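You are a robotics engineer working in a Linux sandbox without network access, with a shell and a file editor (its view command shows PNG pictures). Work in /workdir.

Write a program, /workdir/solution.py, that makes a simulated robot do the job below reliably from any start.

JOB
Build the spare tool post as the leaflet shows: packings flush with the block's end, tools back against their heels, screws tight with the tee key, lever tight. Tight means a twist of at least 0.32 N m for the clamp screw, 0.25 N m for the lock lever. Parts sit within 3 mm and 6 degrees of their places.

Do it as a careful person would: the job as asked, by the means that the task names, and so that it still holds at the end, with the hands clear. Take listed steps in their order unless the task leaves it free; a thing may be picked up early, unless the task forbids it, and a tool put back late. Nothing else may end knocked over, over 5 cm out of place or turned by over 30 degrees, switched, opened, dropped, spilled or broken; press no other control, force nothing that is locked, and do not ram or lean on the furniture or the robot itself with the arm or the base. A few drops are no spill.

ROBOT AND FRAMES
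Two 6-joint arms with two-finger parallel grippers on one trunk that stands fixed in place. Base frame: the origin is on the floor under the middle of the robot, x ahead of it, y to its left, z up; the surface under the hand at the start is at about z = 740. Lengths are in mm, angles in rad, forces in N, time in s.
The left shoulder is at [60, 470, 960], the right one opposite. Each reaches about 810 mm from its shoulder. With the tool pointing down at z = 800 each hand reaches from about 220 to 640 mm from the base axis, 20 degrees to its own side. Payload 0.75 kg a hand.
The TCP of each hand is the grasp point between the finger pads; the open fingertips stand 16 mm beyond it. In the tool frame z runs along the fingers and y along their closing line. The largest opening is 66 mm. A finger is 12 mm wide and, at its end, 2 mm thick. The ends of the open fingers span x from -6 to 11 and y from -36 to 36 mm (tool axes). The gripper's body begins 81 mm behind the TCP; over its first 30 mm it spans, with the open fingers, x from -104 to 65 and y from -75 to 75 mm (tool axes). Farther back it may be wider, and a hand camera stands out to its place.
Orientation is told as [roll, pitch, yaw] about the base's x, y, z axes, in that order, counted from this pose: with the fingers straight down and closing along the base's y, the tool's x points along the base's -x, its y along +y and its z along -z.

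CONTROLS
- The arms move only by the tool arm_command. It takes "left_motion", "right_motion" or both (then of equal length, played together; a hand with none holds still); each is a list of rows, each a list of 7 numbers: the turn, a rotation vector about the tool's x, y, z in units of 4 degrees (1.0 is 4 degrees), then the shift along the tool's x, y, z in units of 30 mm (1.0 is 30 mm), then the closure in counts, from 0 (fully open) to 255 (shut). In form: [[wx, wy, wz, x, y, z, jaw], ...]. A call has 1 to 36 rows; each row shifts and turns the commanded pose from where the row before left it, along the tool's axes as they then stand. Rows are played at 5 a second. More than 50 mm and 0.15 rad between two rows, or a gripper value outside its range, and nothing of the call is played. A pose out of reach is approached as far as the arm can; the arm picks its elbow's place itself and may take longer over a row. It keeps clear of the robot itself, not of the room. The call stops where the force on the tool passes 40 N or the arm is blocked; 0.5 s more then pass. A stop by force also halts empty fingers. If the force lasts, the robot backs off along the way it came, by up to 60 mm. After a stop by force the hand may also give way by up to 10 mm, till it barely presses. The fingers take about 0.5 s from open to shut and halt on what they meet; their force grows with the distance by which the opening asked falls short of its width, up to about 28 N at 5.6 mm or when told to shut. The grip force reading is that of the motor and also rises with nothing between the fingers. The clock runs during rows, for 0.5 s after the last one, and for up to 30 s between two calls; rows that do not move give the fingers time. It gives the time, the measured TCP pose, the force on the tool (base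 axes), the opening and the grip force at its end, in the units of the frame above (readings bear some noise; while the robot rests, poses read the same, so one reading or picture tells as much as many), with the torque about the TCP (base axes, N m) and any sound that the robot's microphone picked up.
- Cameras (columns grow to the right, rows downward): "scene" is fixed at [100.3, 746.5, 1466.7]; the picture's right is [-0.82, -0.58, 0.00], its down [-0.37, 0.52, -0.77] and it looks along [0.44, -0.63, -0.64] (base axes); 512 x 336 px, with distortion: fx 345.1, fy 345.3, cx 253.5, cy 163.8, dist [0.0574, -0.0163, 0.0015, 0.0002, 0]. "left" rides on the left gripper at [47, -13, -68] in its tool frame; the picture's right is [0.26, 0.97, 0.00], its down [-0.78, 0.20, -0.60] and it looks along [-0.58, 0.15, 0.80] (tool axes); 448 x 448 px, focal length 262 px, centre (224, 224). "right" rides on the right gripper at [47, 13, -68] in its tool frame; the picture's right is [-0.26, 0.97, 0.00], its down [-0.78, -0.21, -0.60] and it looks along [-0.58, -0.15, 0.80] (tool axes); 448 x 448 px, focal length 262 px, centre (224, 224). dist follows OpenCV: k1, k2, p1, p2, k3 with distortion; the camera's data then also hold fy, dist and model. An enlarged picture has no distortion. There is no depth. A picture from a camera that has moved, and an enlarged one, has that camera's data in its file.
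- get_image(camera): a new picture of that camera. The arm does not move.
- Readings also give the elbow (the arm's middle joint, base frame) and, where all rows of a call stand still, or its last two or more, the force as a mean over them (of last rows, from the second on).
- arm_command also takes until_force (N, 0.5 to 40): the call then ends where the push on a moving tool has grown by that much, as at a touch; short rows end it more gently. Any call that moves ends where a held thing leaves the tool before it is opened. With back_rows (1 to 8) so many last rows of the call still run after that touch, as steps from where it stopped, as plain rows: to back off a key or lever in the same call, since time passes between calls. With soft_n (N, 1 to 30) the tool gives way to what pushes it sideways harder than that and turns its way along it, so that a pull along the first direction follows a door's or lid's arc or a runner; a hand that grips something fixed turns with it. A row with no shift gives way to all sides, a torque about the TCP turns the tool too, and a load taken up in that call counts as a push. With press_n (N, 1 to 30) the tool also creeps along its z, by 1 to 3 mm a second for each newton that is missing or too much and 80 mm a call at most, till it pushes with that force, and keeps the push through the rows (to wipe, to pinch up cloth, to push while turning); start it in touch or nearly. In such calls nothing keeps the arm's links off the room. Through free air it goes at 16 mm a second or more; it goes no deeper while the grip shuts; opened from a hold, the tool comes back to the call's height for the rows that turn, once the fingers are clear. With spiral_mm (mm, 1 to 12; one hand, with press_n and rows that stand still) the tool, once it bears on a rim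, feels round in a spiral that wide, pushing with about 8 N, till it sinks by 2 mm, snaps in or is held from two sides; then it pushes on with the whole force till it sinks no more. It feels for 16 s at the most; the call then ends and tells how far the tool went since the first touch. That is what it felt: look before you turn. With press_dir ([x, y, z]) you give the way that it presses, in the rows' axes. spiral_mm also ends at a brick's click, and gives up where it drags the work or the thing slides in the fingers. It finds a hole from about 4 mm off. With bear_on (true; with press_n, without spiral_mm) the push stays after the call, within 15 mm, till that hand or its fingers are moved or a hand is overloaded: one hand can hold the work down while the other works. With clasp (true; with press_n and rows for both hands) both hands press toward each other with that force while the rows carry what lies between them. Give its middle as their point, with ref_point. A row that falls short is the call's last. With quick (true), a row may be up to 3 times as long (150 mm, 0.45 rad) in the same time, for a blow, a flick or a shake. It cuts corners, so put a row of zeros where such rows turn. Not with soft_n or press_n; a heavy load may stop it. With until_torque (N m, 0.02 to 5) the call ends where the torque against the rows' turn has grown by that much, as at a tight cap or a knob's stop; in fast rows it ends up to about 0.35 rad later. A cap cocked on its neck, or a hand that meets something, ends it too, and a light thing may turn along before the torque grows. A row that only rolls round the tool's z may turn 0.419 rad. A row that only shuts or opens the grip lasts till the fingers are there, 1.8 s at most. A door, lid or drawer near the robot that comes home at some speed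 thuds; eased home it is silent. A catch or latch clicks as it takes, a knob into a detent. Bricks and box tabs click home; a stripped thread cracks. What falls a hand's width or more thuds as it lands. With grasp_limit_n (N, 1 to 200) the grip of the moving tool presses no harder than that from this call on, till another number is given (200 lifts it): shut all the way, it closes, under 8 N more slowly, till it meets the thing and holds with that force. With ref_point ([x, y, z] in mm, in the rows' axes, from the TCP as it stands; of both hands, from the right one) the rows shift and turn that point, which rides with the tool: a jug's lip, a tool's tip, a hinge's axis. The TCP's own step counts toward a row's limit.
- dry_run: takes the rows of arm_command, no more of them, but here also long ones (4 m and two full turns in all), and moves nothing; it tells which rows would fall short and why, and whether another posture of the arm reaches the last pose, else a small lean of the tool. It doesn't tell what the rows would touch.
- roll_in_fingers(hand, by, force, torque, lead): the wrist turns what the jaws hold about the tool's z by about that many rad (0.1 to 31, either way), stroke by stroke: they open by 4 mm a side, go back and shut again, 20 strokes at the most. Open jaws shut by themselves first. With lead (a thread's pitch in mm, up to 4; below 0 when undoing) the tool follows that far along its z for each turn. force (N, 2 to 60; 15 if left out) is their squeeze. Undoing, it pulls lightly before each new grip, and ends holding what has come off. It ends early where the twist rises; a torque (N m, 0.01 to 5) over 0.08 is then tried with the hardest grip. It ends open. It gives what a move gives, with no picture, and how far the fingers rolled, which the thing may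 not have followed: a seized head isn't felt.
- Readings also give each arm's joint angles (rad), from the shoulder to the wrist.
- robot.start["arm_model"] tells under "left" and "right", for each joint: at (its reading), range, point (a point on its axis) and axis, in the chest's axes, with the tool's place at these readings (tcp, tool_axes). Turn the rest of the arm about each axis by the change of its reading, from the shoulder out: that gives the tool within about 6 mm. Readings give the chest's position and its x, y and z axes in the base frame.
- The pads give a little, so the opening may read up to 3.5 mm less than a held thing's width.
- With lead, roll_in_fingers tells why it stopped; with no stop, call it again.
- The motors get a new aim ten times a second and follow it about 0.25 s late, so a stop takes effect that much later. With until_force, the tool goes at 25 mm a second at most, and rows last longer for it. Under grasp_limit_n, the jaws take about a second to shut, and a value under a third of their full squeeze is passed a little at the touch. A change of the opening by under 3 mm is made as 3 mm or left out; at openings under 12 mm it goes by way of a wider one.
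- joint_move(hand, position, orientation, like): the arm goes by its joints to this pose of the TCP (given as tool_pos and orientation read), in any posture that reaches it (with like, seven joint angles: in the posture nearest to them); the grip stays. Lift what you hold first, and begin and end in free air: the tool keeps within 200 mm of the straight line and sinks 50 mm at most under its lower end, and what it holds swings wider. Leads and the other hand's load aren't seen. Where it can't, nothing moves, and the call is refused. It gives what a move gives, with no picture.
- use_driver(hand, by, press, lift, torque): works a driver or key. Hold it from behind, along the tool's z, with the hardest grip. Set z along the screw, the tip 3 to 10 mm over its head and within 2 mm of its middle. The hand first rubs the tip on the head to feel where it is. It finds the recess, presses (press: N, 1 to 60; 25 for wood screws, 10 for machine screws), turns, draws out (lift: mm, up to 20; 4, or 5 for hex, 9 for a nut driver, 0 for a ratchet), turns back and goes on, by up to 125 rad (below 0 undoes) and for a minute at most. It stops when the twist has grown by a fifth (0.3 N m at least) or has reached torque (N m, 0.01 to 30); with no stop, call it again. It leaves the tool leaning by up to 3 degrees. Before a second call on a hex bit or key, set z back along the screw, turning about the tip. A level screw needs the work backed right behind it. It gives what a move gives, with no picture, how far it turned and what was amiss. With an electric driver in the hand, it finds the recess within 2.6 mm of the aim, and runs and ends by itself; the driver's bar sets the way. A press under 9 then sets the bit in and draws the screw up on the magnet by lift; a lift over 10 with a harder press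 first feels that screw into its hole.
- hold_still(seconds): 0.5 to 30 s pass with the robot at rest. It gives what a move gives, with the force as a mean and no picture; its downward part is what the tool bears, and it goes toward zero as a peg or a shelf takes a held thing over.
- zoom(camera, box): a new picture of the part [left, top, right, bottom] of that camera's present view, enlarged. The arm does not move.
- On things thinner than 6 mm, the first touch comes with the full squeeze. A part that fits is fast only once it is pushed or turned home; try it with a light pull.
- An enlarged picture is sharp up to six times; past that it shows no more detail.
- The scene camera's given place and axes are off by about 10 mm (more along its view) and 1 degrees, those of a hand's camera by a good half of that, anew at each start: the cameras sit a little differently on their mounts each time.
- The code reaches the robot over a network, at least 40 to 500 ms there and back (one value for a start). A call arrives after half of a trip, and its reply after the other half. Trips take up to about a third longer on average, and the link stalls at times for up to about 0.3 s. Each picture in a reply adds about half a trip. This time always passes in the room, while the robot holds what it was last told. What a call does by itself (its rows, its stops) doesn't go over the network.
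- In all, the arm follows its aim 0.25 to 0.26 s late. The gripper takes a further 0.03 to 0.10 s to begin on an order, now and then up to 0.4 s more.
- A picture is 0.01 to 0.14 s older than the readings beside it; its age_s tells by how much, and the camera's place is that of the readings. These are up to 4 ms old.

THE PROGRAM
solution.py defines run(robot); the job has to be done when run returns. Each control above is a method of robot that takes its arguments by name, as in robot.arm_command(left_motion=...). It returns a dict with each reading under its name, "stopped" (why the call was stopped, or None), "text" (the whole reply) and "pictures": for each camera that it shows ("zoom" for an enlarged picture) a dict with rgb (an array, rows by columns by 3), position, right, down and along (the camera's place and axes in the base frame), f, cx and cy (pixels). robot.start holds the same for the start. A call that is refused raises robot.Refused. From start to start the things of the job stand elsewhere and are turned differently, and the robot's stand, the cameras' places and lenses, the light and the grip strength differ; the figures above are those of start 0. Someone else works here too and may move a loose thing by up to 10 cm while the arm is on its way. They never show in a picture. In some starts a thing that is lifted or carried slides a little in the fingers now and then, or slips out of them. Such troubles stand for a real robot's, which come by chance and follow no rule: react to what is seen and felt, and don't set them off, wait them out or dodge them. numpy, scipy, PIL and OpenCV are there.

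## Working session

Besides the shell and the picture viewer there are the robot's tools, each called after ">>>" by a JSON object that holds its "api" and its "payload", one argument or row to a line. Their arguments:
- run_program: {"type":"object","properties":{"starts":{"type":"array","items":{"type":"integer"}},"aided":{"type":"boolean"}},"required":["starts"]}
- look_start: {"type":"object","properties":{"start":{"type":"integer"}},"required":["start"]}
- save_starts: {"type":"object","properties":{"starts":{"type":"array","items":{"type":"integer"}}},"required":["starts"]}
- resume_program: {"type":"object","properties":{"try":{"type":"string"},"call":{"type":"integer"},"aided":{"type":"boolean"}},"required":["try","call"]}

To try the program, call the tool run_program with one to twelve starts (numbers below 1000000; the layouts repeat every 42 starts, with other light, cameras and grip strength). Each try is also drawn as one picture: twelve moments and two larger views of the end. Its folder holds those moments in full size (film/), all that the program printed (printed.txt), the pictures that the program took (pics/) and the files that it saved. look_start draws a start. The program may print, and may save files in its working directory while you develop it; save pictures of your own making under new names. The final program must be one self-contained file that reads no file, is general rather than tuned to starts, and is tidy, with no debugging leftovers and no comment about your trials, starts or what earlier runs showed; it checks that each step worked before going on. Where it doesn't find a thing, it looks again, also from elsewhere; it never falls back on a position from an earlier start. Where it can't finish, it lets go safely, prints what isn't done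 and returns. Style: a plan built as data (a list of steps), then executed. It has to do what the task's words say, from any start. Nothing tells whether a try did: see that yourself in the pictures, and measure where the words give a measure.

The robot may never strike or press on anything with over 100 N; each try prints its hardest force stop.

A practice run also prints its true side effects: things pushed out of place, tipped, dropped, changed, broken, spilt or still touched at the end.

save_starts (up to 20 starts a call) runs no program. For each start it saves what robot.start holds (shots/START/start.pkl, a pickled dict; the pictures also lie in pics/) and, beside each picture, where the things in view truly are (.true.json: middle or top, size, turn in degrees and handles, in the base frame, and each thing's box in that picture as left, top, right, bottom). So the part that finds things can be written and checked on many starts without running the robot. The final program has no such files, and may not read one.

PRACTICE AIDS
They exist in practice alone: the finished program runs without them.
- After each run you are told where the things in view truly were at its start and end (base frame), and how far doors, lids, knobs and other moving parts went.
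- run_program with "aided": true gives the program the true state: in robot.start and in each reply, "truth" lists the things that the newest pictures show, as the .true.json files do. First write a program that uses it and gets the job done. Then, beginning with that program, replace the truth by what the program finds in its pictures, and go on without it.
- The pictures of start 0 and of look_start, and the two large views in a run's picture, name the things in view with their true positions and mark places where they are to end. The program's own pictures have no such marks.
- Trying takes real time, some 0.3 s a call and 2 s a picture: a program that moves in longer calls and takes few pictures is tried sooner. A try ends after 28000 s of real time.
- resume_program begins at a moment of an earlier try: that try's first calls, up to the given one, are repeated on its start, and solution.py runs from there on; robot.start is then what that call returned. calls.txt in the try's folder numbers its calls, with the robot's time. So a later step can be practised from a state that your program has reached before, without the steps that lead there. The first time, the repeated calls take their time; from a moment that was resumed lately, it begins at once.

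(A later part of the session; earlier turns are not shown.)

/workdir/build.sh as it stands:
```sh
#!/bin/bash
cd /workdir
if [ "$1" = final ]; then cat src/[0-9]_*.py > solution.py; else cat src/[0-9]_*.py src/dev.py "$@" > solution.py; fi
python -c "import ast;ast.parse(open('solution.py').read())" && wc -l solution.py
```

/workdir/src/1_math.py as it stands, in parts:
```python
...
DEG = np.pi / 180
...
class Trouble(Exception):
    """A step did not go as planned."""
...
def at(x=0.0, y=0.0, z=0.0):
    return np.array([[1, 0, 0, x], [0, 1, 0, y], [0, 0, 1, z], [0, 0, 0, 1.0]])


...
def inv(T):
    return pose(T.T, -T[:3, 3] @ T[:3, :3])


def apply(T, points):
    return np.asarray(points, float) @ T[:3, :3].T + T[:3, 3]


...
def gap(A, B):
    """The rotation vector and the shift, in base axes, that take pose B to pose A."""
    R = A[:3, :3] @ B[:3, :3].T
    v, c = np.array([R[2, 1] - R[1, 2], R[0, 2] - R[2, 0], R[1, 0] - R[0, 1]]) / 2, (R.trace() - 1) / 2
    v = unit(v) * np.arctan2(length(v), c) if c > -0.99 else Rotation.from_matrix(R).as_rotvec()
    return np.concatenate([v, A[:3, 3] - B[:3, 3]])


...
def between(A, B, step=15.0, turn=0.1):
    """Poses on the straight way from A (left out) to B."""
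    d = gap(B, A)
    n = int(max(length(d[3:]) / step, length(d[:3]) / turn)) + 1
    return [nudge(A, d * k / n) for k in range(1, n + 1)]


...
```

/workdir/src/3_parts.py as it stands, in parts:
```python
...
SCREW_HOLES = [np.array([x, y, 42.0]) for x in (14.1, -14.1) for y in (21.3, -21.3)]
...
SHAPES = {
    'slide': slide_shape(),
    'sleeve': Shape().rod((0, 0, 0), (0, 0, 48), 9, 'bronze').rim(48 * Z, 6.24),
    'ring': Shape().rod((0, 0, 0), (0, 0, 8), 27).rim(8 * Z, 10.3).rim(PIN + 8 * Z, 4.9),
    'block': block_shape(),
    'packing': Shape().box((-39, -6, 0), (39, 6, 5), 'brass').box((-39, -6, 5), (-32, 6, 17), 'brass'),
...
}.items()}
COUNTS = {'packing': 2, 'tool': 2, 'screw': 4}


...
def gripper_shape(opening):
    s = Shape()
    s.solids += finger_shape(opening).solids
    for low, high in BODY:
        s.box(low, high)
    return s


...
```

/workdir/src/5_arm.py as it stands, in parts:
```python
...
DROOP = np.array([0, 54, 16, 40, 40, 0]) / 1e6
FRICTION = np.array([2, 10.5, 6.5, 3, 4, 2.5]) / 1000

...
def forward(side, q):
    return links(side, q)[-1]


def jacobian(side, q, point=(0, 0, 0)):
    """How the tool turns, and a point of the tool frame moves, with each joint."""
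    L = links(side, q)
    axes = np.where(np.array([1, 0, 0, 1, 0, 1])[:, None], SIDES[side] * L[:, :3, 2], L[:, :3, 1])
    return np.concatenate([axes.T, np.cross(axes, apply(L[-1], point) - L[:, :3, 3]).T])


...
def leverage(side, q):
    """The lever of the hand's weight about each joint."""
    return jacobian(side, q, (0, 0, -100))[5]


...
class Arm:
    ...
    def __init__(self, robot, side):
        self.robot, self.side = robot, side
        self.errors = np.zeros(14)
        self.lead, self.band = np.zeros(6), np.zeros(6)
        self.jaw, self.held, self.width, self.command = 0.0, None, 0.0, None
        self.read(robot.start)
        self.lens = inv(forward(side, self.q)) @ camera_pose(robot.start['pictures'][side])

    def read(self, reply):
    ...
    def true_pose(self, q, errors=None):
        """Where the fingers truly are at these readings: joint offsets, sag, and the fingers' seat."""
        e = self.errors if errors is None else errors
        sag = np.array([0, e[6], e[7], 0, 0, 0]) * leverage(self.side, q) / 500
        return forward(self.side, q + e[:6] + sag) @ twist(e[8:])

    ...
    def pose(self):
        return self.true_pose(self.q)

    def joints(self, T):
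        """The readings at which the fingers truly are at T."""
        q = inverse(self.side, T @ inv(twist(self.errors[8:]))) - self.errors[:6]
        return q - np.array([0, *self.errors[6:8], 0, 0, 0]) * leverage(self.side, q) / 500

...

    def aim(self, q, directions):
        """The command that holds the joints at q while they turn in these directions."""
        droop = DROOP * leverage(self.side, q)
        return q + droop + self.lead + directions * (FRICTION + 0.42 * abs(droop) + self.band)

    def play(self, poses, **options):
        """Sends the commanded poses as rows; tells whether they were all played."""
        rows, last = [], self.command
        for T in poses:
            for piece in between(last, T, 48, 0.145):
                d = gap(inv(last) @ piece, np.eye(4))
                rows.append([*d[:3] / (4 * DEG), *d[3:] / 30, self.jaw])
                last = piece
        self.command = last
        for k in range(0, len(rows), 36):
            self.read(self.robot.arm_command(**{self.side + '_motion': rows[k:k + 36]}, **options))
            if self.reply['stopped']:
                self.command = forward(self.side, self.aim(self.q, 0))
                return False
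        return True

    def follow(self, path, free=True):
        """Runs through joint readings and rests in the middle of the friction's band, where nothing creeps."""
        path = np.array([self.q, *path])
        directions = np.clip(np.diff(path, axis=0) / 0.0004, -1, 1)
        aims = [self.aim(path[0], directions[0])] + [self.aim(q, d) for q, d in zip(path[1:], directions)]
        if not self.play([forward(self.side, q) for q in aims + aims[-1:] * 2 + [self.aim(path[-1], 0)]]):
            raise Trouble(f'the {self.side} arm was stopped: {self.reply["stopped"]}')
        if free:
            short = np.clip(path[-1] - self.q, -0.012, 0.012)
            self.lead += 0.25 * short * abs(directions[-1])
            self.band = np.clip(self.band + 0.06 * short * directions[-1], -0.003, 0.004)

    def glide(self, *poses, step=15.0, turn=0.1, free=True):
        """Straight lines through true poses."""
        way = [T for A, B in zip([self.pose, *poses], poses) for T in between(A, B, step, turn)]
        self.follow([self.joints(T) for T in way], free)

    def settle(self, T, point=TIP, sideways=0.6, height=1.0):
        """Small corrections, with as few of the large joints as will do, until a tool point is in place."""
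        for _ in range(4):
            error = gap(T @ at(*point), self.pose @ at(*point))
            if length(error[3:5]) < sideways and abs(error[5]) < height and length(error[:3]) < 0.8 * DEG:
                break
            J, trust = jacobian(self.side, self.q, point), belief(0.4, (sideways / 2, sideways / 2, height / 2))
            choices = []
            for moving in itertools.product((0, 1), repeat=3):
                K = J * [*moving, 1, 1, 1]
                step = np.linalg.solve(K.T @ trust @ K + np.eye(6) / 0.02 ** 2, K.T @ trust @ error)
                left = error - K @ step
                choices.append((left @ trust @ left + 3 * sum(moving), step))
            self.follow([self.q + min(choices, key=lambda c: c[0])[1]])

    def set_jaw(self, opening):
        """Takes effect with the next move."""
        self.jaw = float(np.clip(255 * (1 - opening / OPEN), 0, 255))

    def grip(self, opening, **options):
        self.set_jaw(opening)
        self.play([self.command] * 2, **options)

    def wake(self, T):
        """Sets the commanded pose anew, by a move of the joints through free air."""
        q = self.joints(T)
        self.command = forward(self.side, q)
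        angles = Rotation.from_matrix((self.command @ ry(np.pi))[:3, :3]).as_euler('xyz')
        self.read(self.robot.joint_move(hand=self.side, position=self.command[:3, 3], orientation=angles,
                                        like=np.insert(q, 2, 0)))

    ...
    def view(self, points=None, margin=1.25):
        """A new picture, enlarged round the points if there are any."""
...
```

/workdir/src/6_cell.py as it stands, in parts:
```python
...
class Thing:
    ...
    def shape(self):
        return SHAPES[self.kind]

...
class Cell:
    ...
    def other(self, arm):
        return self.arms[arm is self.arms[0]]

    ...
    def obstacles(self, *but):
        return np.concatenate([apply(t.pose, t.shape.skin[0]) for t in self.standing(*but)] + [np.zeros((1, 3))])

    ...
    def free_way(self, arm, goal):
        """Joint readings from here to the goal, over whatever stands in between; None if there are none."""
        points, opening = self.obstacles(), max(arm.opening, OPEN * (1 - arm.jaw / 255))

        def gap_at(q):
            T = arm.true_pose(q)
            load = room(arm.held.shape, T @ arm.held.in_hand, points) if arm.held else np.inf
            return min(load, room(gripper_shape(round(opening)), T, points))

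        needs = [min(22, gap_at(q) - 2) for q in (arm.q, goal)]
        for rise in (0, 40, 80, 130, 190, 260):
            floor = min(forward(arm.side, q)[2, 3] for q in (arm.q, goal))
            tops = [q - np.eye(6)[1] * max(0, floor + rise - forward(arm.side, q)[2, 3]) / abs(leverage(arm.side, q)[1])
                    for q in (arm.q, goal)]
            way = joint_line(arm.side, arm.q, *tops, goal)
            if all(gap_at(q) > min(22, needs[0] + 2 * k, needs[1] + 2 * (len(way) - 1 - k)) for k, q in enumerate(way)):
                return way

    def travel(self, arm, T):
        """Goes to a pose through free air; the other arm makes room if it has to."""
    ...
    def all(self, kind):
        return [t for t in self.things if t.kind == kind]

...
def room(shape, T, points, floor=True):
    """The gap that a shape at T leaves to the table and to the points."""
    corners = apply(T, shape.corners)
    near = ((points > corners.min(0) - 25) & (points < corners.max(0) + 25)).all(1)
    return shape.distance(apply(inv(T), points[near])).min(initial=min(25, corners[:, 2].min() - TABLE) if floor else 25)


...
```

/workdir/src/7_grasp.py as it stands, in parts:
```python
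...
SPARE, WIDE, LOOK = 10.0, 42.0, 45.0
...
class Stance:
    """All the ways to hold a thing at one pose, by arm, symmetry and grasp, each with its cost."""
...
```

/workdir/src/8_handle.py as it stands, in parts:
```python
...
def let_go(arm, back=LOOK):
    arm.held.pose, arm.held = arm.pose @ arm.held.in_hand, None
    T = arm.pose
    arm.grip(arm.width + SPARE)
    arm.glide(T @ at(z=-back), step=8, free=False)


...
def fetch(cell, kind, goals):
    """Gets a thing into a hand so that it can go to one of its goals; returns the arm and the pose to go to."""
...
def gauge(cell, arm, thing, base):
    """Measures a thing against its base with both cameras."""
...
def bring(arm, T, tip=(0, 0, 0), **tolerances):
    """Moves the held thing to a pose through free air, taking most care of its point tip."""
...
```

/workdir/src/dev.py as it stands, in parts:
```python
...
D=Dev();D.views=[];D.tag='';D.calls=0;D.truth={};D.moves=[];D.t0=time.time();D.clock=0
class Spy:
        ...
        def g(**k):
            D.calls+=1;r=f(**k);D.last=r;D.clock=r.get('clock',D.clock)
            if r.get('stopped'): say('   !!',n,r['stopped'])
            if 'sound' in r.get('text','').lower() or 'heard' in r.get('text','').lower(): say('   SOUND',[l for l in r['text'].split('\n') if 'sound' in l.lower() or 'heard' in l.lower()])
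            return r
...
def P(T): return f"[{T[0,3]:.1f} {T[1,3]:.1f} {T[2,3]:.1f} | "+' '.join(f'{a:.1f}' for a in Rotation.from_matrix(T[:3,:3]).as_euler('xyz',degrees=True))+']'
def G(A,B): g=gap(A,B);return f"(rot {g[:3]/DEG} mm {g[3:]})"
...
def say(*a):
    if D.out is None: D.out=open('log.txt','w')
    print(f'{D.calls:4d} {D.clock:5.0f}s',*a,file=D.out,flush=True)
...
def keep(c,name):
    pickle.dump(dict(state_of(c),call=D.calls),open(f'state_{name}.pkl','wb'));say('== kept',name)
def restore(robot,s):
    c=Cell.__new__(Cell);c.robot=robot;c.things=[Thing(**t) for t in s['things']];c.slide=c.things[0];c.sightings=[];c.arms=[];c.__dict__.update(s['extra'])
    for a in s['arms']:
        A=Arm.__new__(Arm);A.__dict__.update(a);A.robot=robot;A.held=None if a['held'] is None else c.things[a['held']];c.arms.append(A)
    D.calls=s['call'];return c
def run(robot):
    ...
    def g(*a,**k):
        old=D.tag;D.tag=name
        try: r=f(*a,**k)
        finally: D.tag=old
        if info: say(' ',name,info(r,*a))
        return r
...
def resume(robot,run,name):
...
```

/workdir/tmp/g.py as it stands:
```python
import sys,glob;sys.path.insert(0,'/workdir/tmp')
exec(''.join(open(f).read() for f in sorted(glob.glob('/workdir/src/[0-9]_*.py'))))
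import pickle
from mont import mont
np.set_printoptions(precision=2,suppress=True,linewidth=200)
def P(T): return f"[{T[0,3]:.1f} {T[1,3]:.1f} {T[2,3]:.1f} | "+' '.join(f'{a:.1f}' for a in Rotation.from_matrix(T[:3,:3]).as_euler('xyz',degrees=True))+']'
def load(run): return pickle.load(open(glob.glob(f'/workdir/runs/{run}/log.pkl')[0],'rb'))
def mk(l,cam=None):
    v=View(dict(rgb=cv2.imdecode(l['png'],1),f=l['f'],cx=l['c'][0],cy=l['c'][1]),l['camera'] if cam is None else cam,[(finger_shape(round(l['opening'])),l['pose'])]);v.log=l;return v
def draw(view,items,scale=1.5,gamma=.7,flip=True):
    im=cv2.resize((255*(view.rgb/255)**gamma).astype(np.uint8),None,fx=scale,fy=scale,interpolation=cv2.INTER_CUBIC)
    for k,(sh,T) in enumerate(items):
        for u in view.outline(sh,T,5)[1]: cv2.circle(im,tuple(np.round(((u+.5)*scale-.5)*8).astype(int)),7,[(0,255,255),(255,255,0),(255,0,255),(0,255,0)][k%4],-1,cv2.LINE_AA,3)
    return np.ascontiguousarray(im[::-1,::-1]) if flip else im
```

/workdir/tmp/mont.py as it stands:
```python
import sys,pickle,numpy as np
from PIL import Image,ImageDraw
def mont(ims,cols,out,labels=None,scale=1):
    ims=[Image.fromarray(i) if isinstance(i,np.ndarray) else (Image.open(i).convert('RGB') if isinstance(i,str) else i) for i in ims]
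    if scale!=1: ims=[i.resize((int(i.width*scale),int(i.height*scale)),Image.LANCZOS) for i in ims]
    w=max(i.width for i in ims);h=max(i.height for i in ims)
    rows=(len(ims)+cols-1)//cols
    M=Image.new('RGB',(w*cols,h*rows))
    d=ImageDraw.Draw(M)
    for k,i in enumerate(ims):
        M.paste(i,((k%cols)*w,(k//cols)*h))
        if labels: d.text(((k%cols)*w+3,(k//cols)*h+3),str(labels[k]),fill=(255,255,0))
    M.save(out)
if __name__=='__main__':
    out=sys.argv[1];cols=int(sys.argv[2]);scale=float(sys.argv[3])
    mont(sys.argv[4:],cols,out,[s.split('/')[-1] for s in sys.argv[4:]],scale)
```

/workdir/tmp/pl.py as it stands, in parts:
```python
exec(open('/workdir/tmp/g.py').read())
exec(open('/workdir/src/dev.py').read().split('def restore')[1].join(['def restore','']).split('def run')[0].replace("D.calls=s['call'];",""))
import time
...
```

```bash
cd /workdir && ./L
```

```text
/workdir/runs/019_start0
 157 0s Traceback (most recent call last):
 File "solution.py", line 1464, in run
 try: experiment(robot)
 ~~~~~~~~~~^^^^^^^
 File "solution.py", line 1503, in experiment
 arm,seat=fetch(c,'block',lambda t:[Stance(c,t,seat,[h*Z for h in hov])])
 ~~~~~^^^^^^^^^^^^^^^^^^^^^^^^^^^^^^^^^^^^^^^^^^^^^^^^^^^^^^^^^^
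 File "solution.py", line 1302, in fetch
 thing = cell.locate(kind)
 File "solution.py", line 1084, in locate
 if self.inspect(thing):
 ~~~~~~~~~~~~^^^^^^^
 File "solution.py", line 1488, in _i
 old=D.tag;D.tag='inspect';p=t.pose;r=_insp(s,t);D.tag=old;say(' inspect',t.kind,r,P(t.pose),G(t.pose,p));return r
 ~~~~~^^^^^
 File "solution.py", line 1067, in inspect
 if len(views) < 2 and self.look_from_above(arm, centre, 150 + 1.3 * reach, swing):
 ~~~~~~~~~~~~~~~~~~~~^^^^^^^^^^^^^^^^^^^^^^^^^^^^^^^^^^^^^^^
 File "solution.py", line 1037, in look_from_above
 self.travel(arm, T)
 ~~~~~~~~~~~^^^^^^^^
 File "solution.py", line 949, in travel
 raise Trouble(f'the {arm.side} arm has no free way')
<run_path>.Trouble: the left arm has no free way

 157 0s real 153 cpu 1
```

```bash
cd /workdir && cat >> tmp/g.py <<'E'
_d=open('/workdir/src/dev.py').read()
exec('def restore'+_d.split('def restore')[1].split('def run')[0].replace("D.calls=s['call'];",""))
def state(run,name): return restore(None,pickle.load(open(glob.glob(f'/workdir/runs/{run}*/state_{name}.pkl')[0],'rb')))
E
cat > tmp/t.py <<'E'
exec(open('/workdir/tmp/g.py').read())
c=state('018','ring');arm=c.arms[0];th=c.all('block')[0]
print(P(arm.pose),arm.opening)
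pts=c.obstacles()
for r in range(0,120,14):
    q=arm.q-np.eye(6)[1]*r/abs(leverage('left',arm.q)[1]);print(r,room(gripper_shape(66),arm.true_pose(q),pts),P(arm.true_pose(q)))
E
python tmp/t.py
```

```text
[544.9 73.5 841.3 | 179.7 -44.8 -74.9] 64.2
0 20.810499355934695 [544.9 73.5 841.3 | 179.7 -44.8 -74.9]
14 20.11297908547175 [547.2 72.1 856.5 | -178.8 -45.8 -75.9]
28 21.126781094934742 [549.3 70.9 871.7 | -177.4 -46.7 -76.9]
42 19.553334257153196 [551.0 69.9 887.0 | -175.9 -47.7 -78.0]
56 18.765758173540235 [552.3 69.1 902.3 | -174.3 -48.6 -79.2]
70 25.0 [553.4 68.5 917.7 | -172.7 -49.5 -80.4]
84 25.0 [554.1 68.1 933.1 | -171.0 -50.4 -81.7]
98 25.0 [554.5 67.9 948.5 | -169.2 -51.3 -83.1]
112 25.0 [554.6 67.8 963.9 | -167.4 -52.1 -84.5]
```

```bash
cd /workdir && python - <<'E'
s=open('src/6_cell.py').read()
s=s.replace("""        needs = [min(22, gap_at(q) - 2) for q in (arm.q, goal)]
        for rise in (0, 40, 80, 130, 190, 260):""","""        first, last = (gap_at(q) - 2 for q in (arm.q, goal))
        for wanted, rise in itertools.product((22, 12, 6), (0, 40, 80, 130, 190, 260)):""")
s=s.replace("min(22, needs[0] + 2 * k, needs[1] + 2 * (len(way) - 1 - k))","min(wanted, first + 2 * k, last + 2 * (len(way) - 1 - k))")
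open('src/6_cell.py','w').write(s)
E
./build.sh exp/x5.py
```

```text
1526 solution.py
```

>>> {"api": "resume_program", "payload": {
  "try": "018_start0",
  "call": 157,
  "aided": true
}}

```text
start 0: the program ran to its end; ended at 497 s after 49 calls; force stops 0; side effects: none; picture: runs/020_start0/film.png
truly, at the start (base frame, mm): bronze pivot sleeve middle [442.0, 23.0, 764.0], turned 88.0 degrees; seating ring middle [723.0, 318.0, 744.0], turned 32.0 degrees; slotted tool block middle [529.0, 233.0, 761.0], turned 90.0 degrees; heeled packing middle [431.0, 447.0, 748.0], turned -113.0 degrees; green lathe tool middle [679.0, 426.0, 746.0], turned -100.0 degrees; heeled packing middle [402.0, 303.0, 748.0], turned 177.0 degrees; green lathe tool middle [540.0, 388.0, 746.0], turned -107.0 degrees; tall post collar middle [542.0, -382.0, 754.0], turned 34.0 degrees; brass thrust washer middle [659.0, -107.0, 762.0], turned -126.0 degrees; clamp screw middle [412.0, -49.0, 745.0], turned -64.0 degrees; clamp screw middle [546.0, -171.0, 745.0], turned -115.0 degrees; clamp screw middle [367.0, -268.0, 745.0], turned 87.0 degrees; clamp screw middle [370.0, -354.0, 745.0], turned 96.0 degrees; lock lever middle [650.0, -264.0, 751.0], turned -16.0 degrees; screw block middle [450.0, -280.0, 751.0], turned -90.0 degrees; washer peg middle [659.0, -107.0, 752.0], turned -126.0 degrees
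truly, at the end (base frame, mm): bronze pivot sleeve middle [560.0, 30.0, 818.0], turned 119.0 degrees; seating ring middle [560.0, 30.0, 798.0], turned -90.0 degrees; slotted tool block middle [560.0, 30.0, 823.0], turned 90.0 degrees; heeled packing middle [431.0, 447.0, 748.0], turned -113.0 degrees; green lathe tool middle [679.0, 426.0, 746.0], turned -100.0 degrees; heeled packing middle [402.0, 303.0, 748.0], turned 177.0 degrees; green lathe tool middle [540.0, 388.0, 746.0], turned -107.0 degrees; tall post collar middle [542.0, -382.0, 754.0], turned 34.0 degrees; brass thrust washer middle [659.0, -107.0, 762.0], turned -126.0 degrees; clamp screw middle [412.0, -49.0, 745.0], turned -64.0 degrees; lock lever middle [650.0, -264.0, 751.0], turned -16.0 degrees; washer peg middle [659.0, -107.0, 752.0], turned -126.0 degrees; screw block middle [450.0, -280.0, 751.0], turned -90.0 degrees; red tee key middle [690.0, -361.0, 799.0], turned -66.0 degrees; key block middle [690.0, -361.0, 757.0], turned -66.0 degrees; tool post leaflet middle [870.0, -11.0, 873.0], turned -92.0 degrees
```

```bash
cd /workdir && ./L
```

```text
/workdir/runs/020_start0
 161 380s inspect block True [524.1 233.3 739.9 | 0.9 -0.0 -179.9] (rot [-0.91 -0.07 -0.2 ] mm [-0.04 -0.94 0.17])
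 175 413s take block left moved (rot [ 0.59 -0.15 -0.14] mm [-1.89 0.81 0.13]) opening 55.9 of 56 tilt 52 score 0.83
 176 418s == kept held
 176 418s 1.0288029322664383 150 40
 178 430s 0.9996617736445917 120 120
 186 462s gauge [[('slide', 0.87, 120), ('block', 0.64, 615)], [('slide', 0.85, 81), ('block', 0.64, 615)]]
 190 471s hover block 96 [ 0.16 -0.94 -0.5 ] [ 2.18 -1.1 3.93] left [ 1.08 -1.47 4.93]
 191 474s entry [ 0.93 -0.97 4.36] [-1.1, 1.9, -6.8]
 195 478s gauge [[('slide', 0.71, 147), ('block', 0.7, 678)], [('slide', 0.81, 127), ('block', 0.7, 678)]]
 198 485s hover block 44 [-0.71 -0.96 0.04] [-0.61 -0.78 1.95] left [0.25 0.44 0.92]
 199 488s entry [ 0.16 -0.27 3.03] [5.0, -7.2, -6.8]
 202 490s gauge [[('slide', 0.82, 204), ('block', 0.67, 598)], [('slide', 0.73, 111), ('block', 0.67, 598)]]
 202 490s seated (rot [ 0.32 0.49 -0.1 ] mm [ 0.21 -0.21 0.58]) [-3.8, 4.6, -3.7]
 206 496s gauge [[('slide', 0.74, 244), ('block', 0.71, 768)], [('slide', 0.73, 109), ('block', 0.71, 768)]]
 206 496s released (rot [ 0.23 0.22 -0.31] mm [ 0.1 -0.14 0.13])
 206 496s == kept block
 206 496s real 117 cpu 4
```

```bash
cd /workdir && cat > tmp/s.py <<'E'
# usage: s.py run tag|calls... : montage of views with their last fits per kind
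exec(open('/workdir/tmp/g.py').read())
import os
run=sys.argv[1];L=load(run+'*');sel=[]
for a in sys.argv[2:]:
    if a.isdigit(): sel+=[l for l in L if l['call']==int(a)]
    elif '-' in a and a[0].isdigit(): x,y=map(int,a.split('-'));sel+=[l for l in L if x<=l['call']<=y]
    else: sel+=[l for l in L if l['tag']==a]
ims=[];sc=float(os.environ.get('S',1))
for l in sel:
    last={}
    for f in l['fits']: last[f[0]]=f
    v=mk(l);items=[(SHAPES[k],v.camera@inv(f[5])@f[1]) for k,f in last.items() if k]
    ims.append(draw(v,[] if os.environ.get('N') else items,sc,float(os.environ.get('GM',.7))))
mont(ims,min(len(ims),int(os.environ.get('C',3))),'tmp/m.png',[f"{l['call']} {l['side']} {l['tag']}" for l in sel])
E
python tmp/s.py 020 under 201 202 205 206; cat > tmp/mv.py <<'E'
exec(open('/workdir/tmp/g.py').read())
M=pickle.load(open(glob.glob(f'/workdir/runs/{sys.argv[1]}*/moves.pkl')[0],'rb'))
a,b=map(int,sys.argv[2:4])
for m in M:
    if a<=m['call']<=b:
        s=m['side'];g=gap(forward(s,m['path'][-1]),forward(s,m['q']))
        print(m['call'],s[0],m['tag'],len(m['path']),'dq',((m['path'][-1]-m['q0'])*1000).round().astype(int),'short',((m['path'][-1]-m['q'])*1000).round().astype(int),'mm',g[3:].round(1),'lead',(m['lead']*1000).round().astype(int),'F',m['W'][3:])
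E
python tmp/mv.py 020 170 206
```

```text
170 l take 1 dq [  0   0   0  13  -6 -16] short [ 0  0  1  6  0 -4] mm [-0.5  1.  -0.6] lead [-3 -2 -5  6 -3 -9] F [-0.1 -0.1  0.5]
171 l take 1 dq [ -8  18 -16  -5  -1  -1] short [-2 -4  2 -6 -1  2] mm [0.6 0.5 1.7] lead [ -3  -2  -5   8  -3 -10] F [-0.3  1.2 -1. ]
172 l take 1 dq [ 0  0  0 -6  7  4] short [ 0  0 -1 -3 -7  5] mm [-0.4 -1.1 -0.8] lead [ -4  -3  -4   6  -3 -10] F [-2.7  3.2  0.1]
173 l take 1 dq [ 0  0  0 -2 -7  5] short [ 0  1  1 -2  4  5] mm [0.2 0.7 0.1] lead [-4 -3 -4  5 -5 -8] F [-2.1  0.5 -0.3]
175 l take 6 dq [   0 -127   18  158  -39 -188] short [ -1 -24   1  -3  -1  -9] mm [ 2.6 -1.9 11.5] lead [-4 -3 -4  5 -4 -7] F [ 2.9 -2.5 -8.3]
176 r  19 dq [-1040 -1033   726  1109   396 -1766] short [ 0  2 -4 -2  8  2] mm [-0.4 -0.3  0.7] lead [ 0  2 -2  3  1  0] F [ 2.3 -0.4  0.7]
178 l  47 dq [-188 -397  -93 3612  613 1501] short [ -2 -15 -10   5   8  16] mm [-0.9  0.8 12.2] lead [-4 -3 -4  5 -4 -7] F [-1.8 -0.2 -8.7]
179 r  27 dq [  429  1219  -811  2048   391 -2106] short [ 1 -1  1  0 -5 -1] mm [0.2 1.  0. ] lead [ 0  2 -4  2  3  1] F [-4.4 -3.1  0.4]
181 r under 27 dq [ -428 -1218   808 -2050  -388  2107] short [ 1  1 -1 -1  3  2] mm [-0.3  0.  -0. ] lead [ 0  2 -3  3  2  1] F [ 0.2  0.3 -1.9]
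183 l under 49 dq [  438   621  -911 -2675  -212 -2506] short [  3  -9  -6 -16   3   1] mm [ 1.2 -1.1 10. ] lead [-4 -6 -7  6 -1 -4] F [ 0.2  0.8 -6. ]
184 r gauge 14 dq [  215   491  -262  1081  -556 -1573] short [ 0  2 -2 -1 -3  1] mm [ 1.  -0.1 -0.3] lead [ 0  2 -3  2  2  1] F [ 0.3  0.8 -0.7]
187 l under 1 dq [  0  -3   0 -13  -8  -1] short [  0  -3   0 -11   5  -3] mm [1.  1.4 2.9] lead [-4 -8 -7  6 -1 -4] F [ 0.  -0.6 -6.8]
188 l under 1 dq [  0  -3   0 -11   5  -3] short [  0  -1  -4 -15   2   2] mm [1.9 0.4 4.2] lead [-4 -9 -7  3  0 -5] F [-4.1  5.4 -7.3]
189 l under 1 dq [  0  -3   0 -18  -1   5] short [ 0 -4 -3 -7  5 -4] mm [0.9 0.7 4.2] lead [-4 -9 -7  0  0 -4] F [ 1.8 -2.2 -6. ]
190 l under 1 dq [ 0 -5  0 -9  3 -1] short [ 1 -4 -4 -5 -2 -2] mm [ 0.7 -1.3  4.9] lead [ -4 -10  -7  -1   2  -5] F [-1.3  3.2 -7.7]
191 l under 3 dq [  2  12   7 -21 -14  25] short [ 1 -5  0 -9 -3  1] mm [ 0.5 -0.8  4.2] lead [ -4 -11  -7  -3   1  -6] F [-1.1  1.9 -6.8]
192 l under 6 dq [  1  44  39 -66 -53  93] short [ 1 -7  2 -4  0  1] mm [ 0.  -0.4  3.9] lead [ -4 -11  -7  -3   1  -6] F [ 2.  -3.1 -6.4]
193 r gauge 2 dq [  -1   75   65  117  -61 -173] short [ 1  0 -1  2 -1 -1] mm [0.4 0.5 0.7] lead [ 0  3 -4  2  2  1] F [-1.8 -1.1 -1.4]
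196 l under 1 dq [  5   0   0 -15   7  20] short [ 0  0  0 -5 -3 -2] mm [ 0.4 -0.8  0.7] lead [ -4 -11  -7  -3   1  -6] F [-2.9  2.  -5.9]
197 l under 1 dq [ 0  0  0 -4 -4  0] short [ 0  0  0 -3  3 -4] mm [0.  0.4 0.1] lead [ -4 -11  -7  -4   0  -6] F [ 4.6 -5.9 -4.9]
198 l under 1 dq [ 0  0  0 -1  2 -5] short [ 0  0 -2 -2  2 -2] mm [0.3 0.2 0.6] lead [ -4 -11  -7  -4   1  -7] F [-3.4  3.9 -6. ]
199 l under 4 dq [ -1   9  28 -39 -29  47] short [ 1 -6  4 -6  0  5] mm [-0.1 -0.2  2.9] lead [ -4 -11  -7  -5   2  -7] F [ 5.  -7.2 -6.8]
200 l under 5 dq [  1  49  12 -56 -31  79] short [ 0  1  2  0 -3  8] mm [-0.5 -0.2 -1.1] lead [ -4 -11  -7  -5   2  -7] F [-3.8  4.6 -3.7]
204 l under 6 dq [  55 -120  141   -9   36   49] short [ 3  9  3  9  4 -1] mm [-2.7  1.2 -7.8] lead [ -4 -11  -7  -5   2  -7] F [ 0.5 -0.9 -0.2]
```

View /workdir/tmp/m.png

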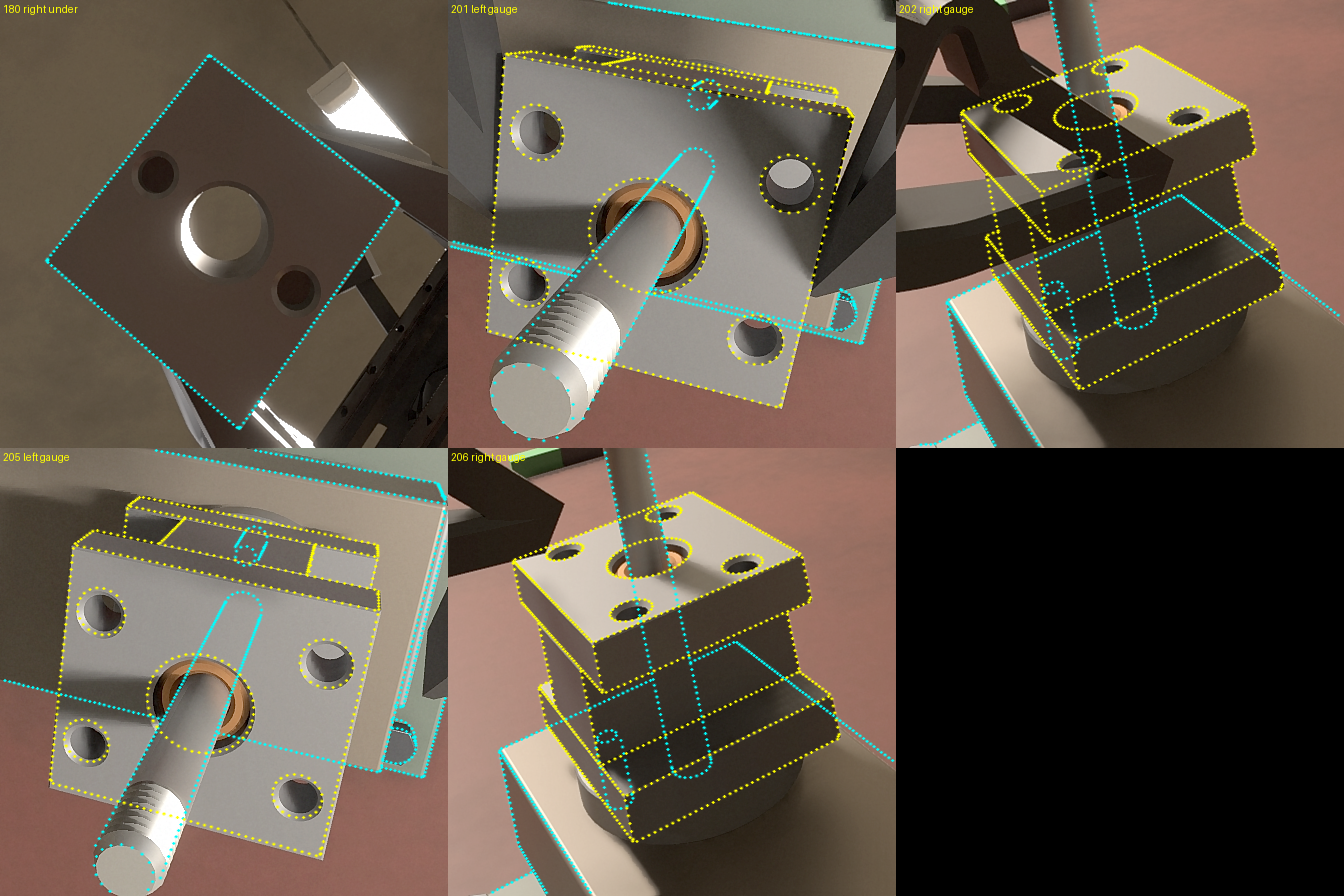

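```bash
cd /workdir && cat > tmp/t.py <<'E'
exec(open('/workdir/tmp/g.py').read())
M=sum([pickle.load(open(f,'rb')) for f in glob.glob('/workdir/runs/01[78]*/moves.pkl')+glob.glob('/workdir/runs/020*/moves.pkl')],[])
A=[];
for m in M:
    s=m['side'];J=jacobian(s,m['q']);tau=J[:3].T@m['W'][:3]+J[3:].T@m['W'][3:]/1000
    A.append((m['cmd']-m['q'],tau,leverage(s,m['q']),s=='left'))
d,tau,lev,left=(np.array(x) for x in zip(*A))
for j in range(6):
    X_=np.c_[tau[:,j],lev[:,j],np.ones(len(d))];c,*_=np.linalg.lstsq(X_,d[:,j],rcond=None)
    print(j,'mrad/Nm %.2f  droop %.1f off %.1f'%(c[0]*1e3,c[1]*1e6,c[2]*1e3),'res %.2f'%((X_@c-d[:,j]).std()*1e3),'tau sd %.2f'%tau[:,j].std())
E
python tmp/t.py
```

```text
0 mrad/Nm -1.16  droop 0.0 off -0.4 res 2.41 tau sd 0.34
1 mrad/Nm -0.78  droop 59.8 off 4.2 res 4.67 tau sd 0.99
2 mrad/Nm -0.92  droop -1.7 off -6.5 res 5.88 tau sd 1.49
3 mrad/Nm -3.65  droop 75.3 off 0.1 res 2.87 tau sd 0.19
4 mrad/Nm -0.58  droop 43.7 off -0.3 res 4.21 tau sd 0.86
5 mrad/Nm -16.56  droop 0.0 off 0.5 res 3.99 tau sd 0.03
```

```bash
cd /workdir && python - <<'E'
s=open('src/5_arm.py').read()
s=s.replace("""FRICTION = np""","""YIELD = np.array([0, 6, 2, 16, 16, 16]) / 1e6
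FRICTION = np""")
a=s.index("    def aim(self");b=s.index("    def settle(")
s=s[:a]+'''    def aim(self, q, directions):
        """The commanded pose that holds the joints at q while they turn in these directions."""
        droop = DROOP * leverage(self.side, q)
        if self.held:
            centre = apply(self.held.in_hand, self.held.shape.middle)
            droop += YIELD * WEIGHTS.get(self.held.kind, 0.5) * jacobian(self.side, q, centre)[5]
        return forward(self.side, q + droop + self.lead + directions * (FRICTION + 0.42 * abs(droop) + self.band))

    def queue(self, *poses):
        """Adds the rows that lead to these commanded poses."""
        for T in poses:
            for piece in between(self.command, T, 48, 0.145):
                d = gap(inv(self.command) @ piece, np.eye(4))
                self.rows.append([*d[:3] / (4 * DEG), *d[3:] / 30, self.jaw])
                self.command = piece

    def trace(self, path):
        """Adds the rows that run through these joint readings."""
        path = np.array([self.goal if self.rows else self.q, *path])
        directions = np.clip(np.diff(path, axis=0) / 0.0004, -1, 1)
        self.queue(*[self.aim(q, d) for q, d in zip(path, [directions[0], *directions])])
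        self.goal, self.directions = path[-1], directions[-1]

    def send(self, **options):
        """Plays the rows."""
        rows, self.rows = self.rows, []
        for k in range(0, len(rows), 36):
            self.read(self.robot.arm_command(**{self.side + '_motion': rows[k:k + 36]}, **options))
            if self.reply['stopped']:
                self.command = self.aim(self.q, 0)
                raise Trouble(f'the {self.side} arm was stopped: {self.reply["stopped"]}')

    def follow(self, path, free=True):
        """Runs through joint readings and rests in the middle of the friction's band, where nothing creeps."""
        self.trace(path)
        self.queue(self.command, self.command, self.aim(self.goal, 0))
        self.send()
        if free:
            short = np.clip(self.goal - self.q, -0.012, 0.012)
            self.lead += 0.25 * short * abs(self.directions)
            self.band = np.clip(self.band + 0.06 * short * self.directions, -0.003, 0.004)

    def line(self, *poses, step=15.0, turn=0.1):
        """Joint readings on straight lines through true poses, from where the rows end."""
        first = self.true_pose(self.goal) if self.rows else self.pose
        return [self.joints(T) for A, B in zip([first, *poses], poses) for T in between(A, B, step, turn)]

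    def glide(self, *poses, step=15.0, turn=0.1, free=True):
        self.follow(self.line(*poses, step=step, turn=turn), free)

'''+s[b:]
a=s.index("    def grip(");b=s.index("    def wake(")
s=s[:a]+'''    def grip(self, opening, **options):
        self.set_jaw(opening)
        self.queue(self.command, self.command)
        self.send(**options)

'''+s[b:]
s=s.replace("self.jaw, self.held, self.width, self.command = 0.0, None, 0.0, None","self.jaw, self.held, self.width = 0.0, None, 0.0\n        self.command, self.rows, self.goal, self.directions = None, [], None, None")
open('src/5_arm.py','w').write(s)
s=open('src/3_parts.py').read()
s=s.replace("COUNTS = {'packing': 2, 'tool': 2, 'screw': 4}","COUNTS = {'packing': 2, 'tool': 2, 'screw': 4}\nWEIGHTS = {'block': 5.7, 'lever': 1.7, 'ring': 1.2, 'tool': 1.0}")
open('src/3_parts.py','w').write(s)
s=open('src/8_handle.py').read()
s=s.replace("""    T = arm.pose
    arm.grip(arm.width + SPARE)
""","""    T = arm.pose
    arm.queue(arm.aim(arm.q, 0))
    arm.grip(arm.width + SPARE)
""")
open('src/8_handle.py','w').write(s)
s=open('src/dev.py').read()
s=s.replace("A.robot=robot;","A.robot=robot;A.rows=[];")
open('src/dev.py','w').write(s)
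E
cat > exp/x6.py <<'E'
def shots(c,arm,pt,r,tag):
    D.tag=tag
    return [c.view(a,pt+r*np.r_[np.eye(3),-np.eye(3)],1.0) for a in (arm,c.other(arm))]
def experiment(robot):
    c=resume(robot,'020_start0','block');c.arms[0].lead=np.array([-3,-3,-4,5,-1,-7])/1000
    B=c.all('block')[0]
    seat=B.pose@at(*SCREW_HOLES[3])
    arm,seat=fetch(c,'screw',lambda t:[Stance(c,t,seat@at(z=-3),[8*Z])])
    seat=seat@at(z=3);th=arm.held
    c.travel(arm,at(z=12)@seat@inv(th.in_hand))
    for h in (4,2):
        gauge(c,arm,th,B);say(G(th.pose,seat),P(th.in_hand))
        bring(arm,at(z=h)@seat,sideways=0.4)
    keep(c,'hover')
    shots(c,arm,seat[:3,3]+14*Z,22,'hover')
    for h in (-2,-5,-8):
        arm.glide(at(z=h)@seat@inv(th.in_hand),step=2,free=False)
        gauge(c,arm,th,B);say(h,G(th.pose,seat),arm.reply[arm.side+'_contact_force'])
    keep(c,'in')
    shots(c,arm,seat[:3,3]+14*Z,22,'in')
    let_go(arm,20)
    gauge(c,arm,th,B);say('free',G(th.pose,seat))
    shots(c,arm,seat[:3,3]+14*Z,22,'free')
    keep(c,'free')
E
./build.sh exp/x6.py
```

```text
1540 solution.py
```

>>> {"api": "resume_program", "payload": {
  "try": "020_start0",
  "call": 206,
  "aided": true
}}

```text
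start 0: the program ran to its end; ended at 647 s after 68 calls; force stops 0; side effects: none; picture: runs/021_start0/film.png
truly, at the start (base frame, mm): bronze pivot sleeve middle [442.0, 23.0, 764.0], turned 88.0 degrees; seating ring middle [723.0, 318.0, 744.0], turned 32.0 degrees; slotted tool block middle [529.0, 233.0, 761.0], turned 90.0 degrees; heeled packing middle [431.0, 447.0, 748.0], turned -113.0 degrees; green lathe tool middle [679.0, 426.0, 746.0], turned -100.0 degrees; heeled packing middle [402.0, 303.0, 748.0], turned 177.0 degrees; green lathe tool middle [540.0, 388.0, 746.0], turned -107.0 degrees; tall post collar middle [542.0, -382.0, 754.0], turned 34.0 degrees; brass thrust washer middle [659.0, -107.0, 762.0], turned -126.0 degrees; clamp screw middle [412.0, -49.0, 745.0], turned -64.0 degrees; clamp screw middle [546.0, -171.0, 745.0], turned -115.0 degrees; clamp screw middle [367.0, -268.0, 745.0], turned 87.0 degrees; clamp screw middle [370.0, -354.0, 745.0], turned 96.0 degrees; lock lever middle [650.0, -264.0, 751.0], turned -16.0 degrees; screw block middle [450.0, -280.0, 751.0], turned -90.0 degrees; washer peg middle [659.0, -107.0, 752.0], turned -126.0 degrees
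truly, at the end (base frame, mm): bronze pivot sleeve middle [560.0, 30.0, 818.0], turned 119.0 degrees; seating ring middle [560.0, 30.0, 798.0], turned -90.0 degrees; slotted tool block middle [560.0, 30.0, 823.0], turned 90.0 degrees; heeled packing middle [431.0, 447.0, 748.0], turned -113.0 degrees; green lathe tool middle [679.0, 426.0, 746.0], turned -100.0 degrees; heeled packing middle [402.0, 303.0, 748.0], turned 177.0 degrees; green lathe tool middle [540.0, 388.0, 746.0], turned -107.0 degrees; brass thrust washer middle [659.0, -107.0, 762.0], turned -126.0 degrees; clamp screw middle [412.0, -49.0, 745.0], turned -64.0 degrees; clamp screw middle [574.0, 51.0, 852.0], turned 93.0 degrees; clamp screw middle [367.0, -268.0, 745.0], turned 87.0 degrees; clamp screw middle [370.0, -354.0, 745.0], turned 96.0 degrees; lock lever middle [650.0, -264.0, 751.0], turned -16.0 degrees; washer peg middle [659.0, -107.0, 752.0], turned -126.0 degrees; tool post leaflet middle [870.0, -11.0, 873.0], turned -92.0 degrees; packing rest middle [450.0, 360.0, 747.0], turned -90.0 degrees
```

```bash
cd /workdir && ./L; python tmp/s.py 021 take hover in free
```

```text
/workdir/runs/021_start0
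 210 507s inspect screw True [550.4 -181.3 743.1 | 0.2 82.2 126.9] (rot [0.68 0.51 1.68] mm [ 0.67 2.21 -0.81])
 219 531s take screw right moved (rot [0.04 0.02 0.56] mm [-0.19 0.43 1.15]) opening 12.2 of 13 tilt 20 score 0.58
 226 554s set_down [367.6 22.2 743.6 | -54.7 77.8 94.7]
 231 569s inspect screw True [368.6 24.0 743.2 | -0.1 82.0 152.1] (rot [-8.17 5.69 3.56] mm [ 0.95 1.79 -0.45])
 238 590s take screw left moved (rot [ 0.19 0.36 -0.98] mm [-0.09 0.1 0.41]) opening 12.0 of 13 tilt 14 score 0.54
 243 604s gauge [[('slide', 0.59, 77), ('block', 0.7, 538), ('block', 0.68, 269), ('screw', 0.67, 115)], [('slide', 0.74, 82), ('block', 0.7, 538), ('block', 0.79, 267), ('screw', 0.67, 115)]]
 243 604s (rot [-1.26 -0.27 -0.28] mm [ 0.55 -2.25 14.76]) [25.9 0.3 24.1 | -179.5 66.5 0.1]
 250 615s gauge [[('slide', 0.68, 90), ('block', 0.72, 591), ('block', 0.71, 320), ('screw', 0.65, 111)], [('slide', 0.72, 81), ('block', 0.72, 591), ('block', 0.78, 268), ('screw', 0.65, 111)]]
 250 615s (rot [ 0.04 -0.04 0.07] mm [ 1.92 -0.68 6.09]) [26.6 0.5 24.3 | -179.3 66.5 0.1]
 254 624s == kept hover
 259 627s gauge [[('slide', 0.74, 95), ('block', 0.71, 615), ('block', 0.7, 347), ('screw', 0.7, 102)], [('slide', 0.72, 74), ('block', 0.71, 615), ('block', 0.79, 266), ('screw', 0.7, 102)]]
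 259 627s -2 (rot [-1.55 -1.03 -0.12] mm [ 1.55 -1.73 -0.21]) [2.1, -2.0, -0.7]
 262 631s gauge [[('slide', 0.75, 99), ('block', 0.69, 620), ('block', 0.66, 354), ('screw', 0.69, 97)], [('slide', 0.7, 74), ('block', 0.69, 620), ('block', 0.78, 265), ('screw', 0.69, 97)]]
 262 631s -5 (rot [-0.96 -0.69 -0.11] mm [ 1.35 -1.91 -0.78]) [1.7, 0.0, 0.1]
 265 635s gauge [[('slide', 0.75, 108), ('block', 0.68, 775), ('block', 0.64, 394), ('screw', 0.7, 73)], [('slide', 0.69, 73), ('block', 0.68, 775), ('block', 0.78, 379), ('screw', 0.7, 73)]]
 265 635s -8 (rot [-2.16 0.06 -0.16] mm [ 0.08 -0.74 -6.61]) [1.3, -0.9, -1.1]
 265 635s == kept in
 272 645s gauge [[('slide', 0.7, 138), ('block', 0.69, 700), ('block', 0.65, 406), ('screw', 0.77, 131)], [('slide', 0.76, 100), ('block', 0.69, 700), ('block', 0.77, 294), ('screw', 0.77, 131)]]
 272 645s free (rot [-1.69 -0.56 0.16] mm [ 0.38 -0.92 -6.25])
 274 645s == kept free
 274 645s real 181 cpu 8
```

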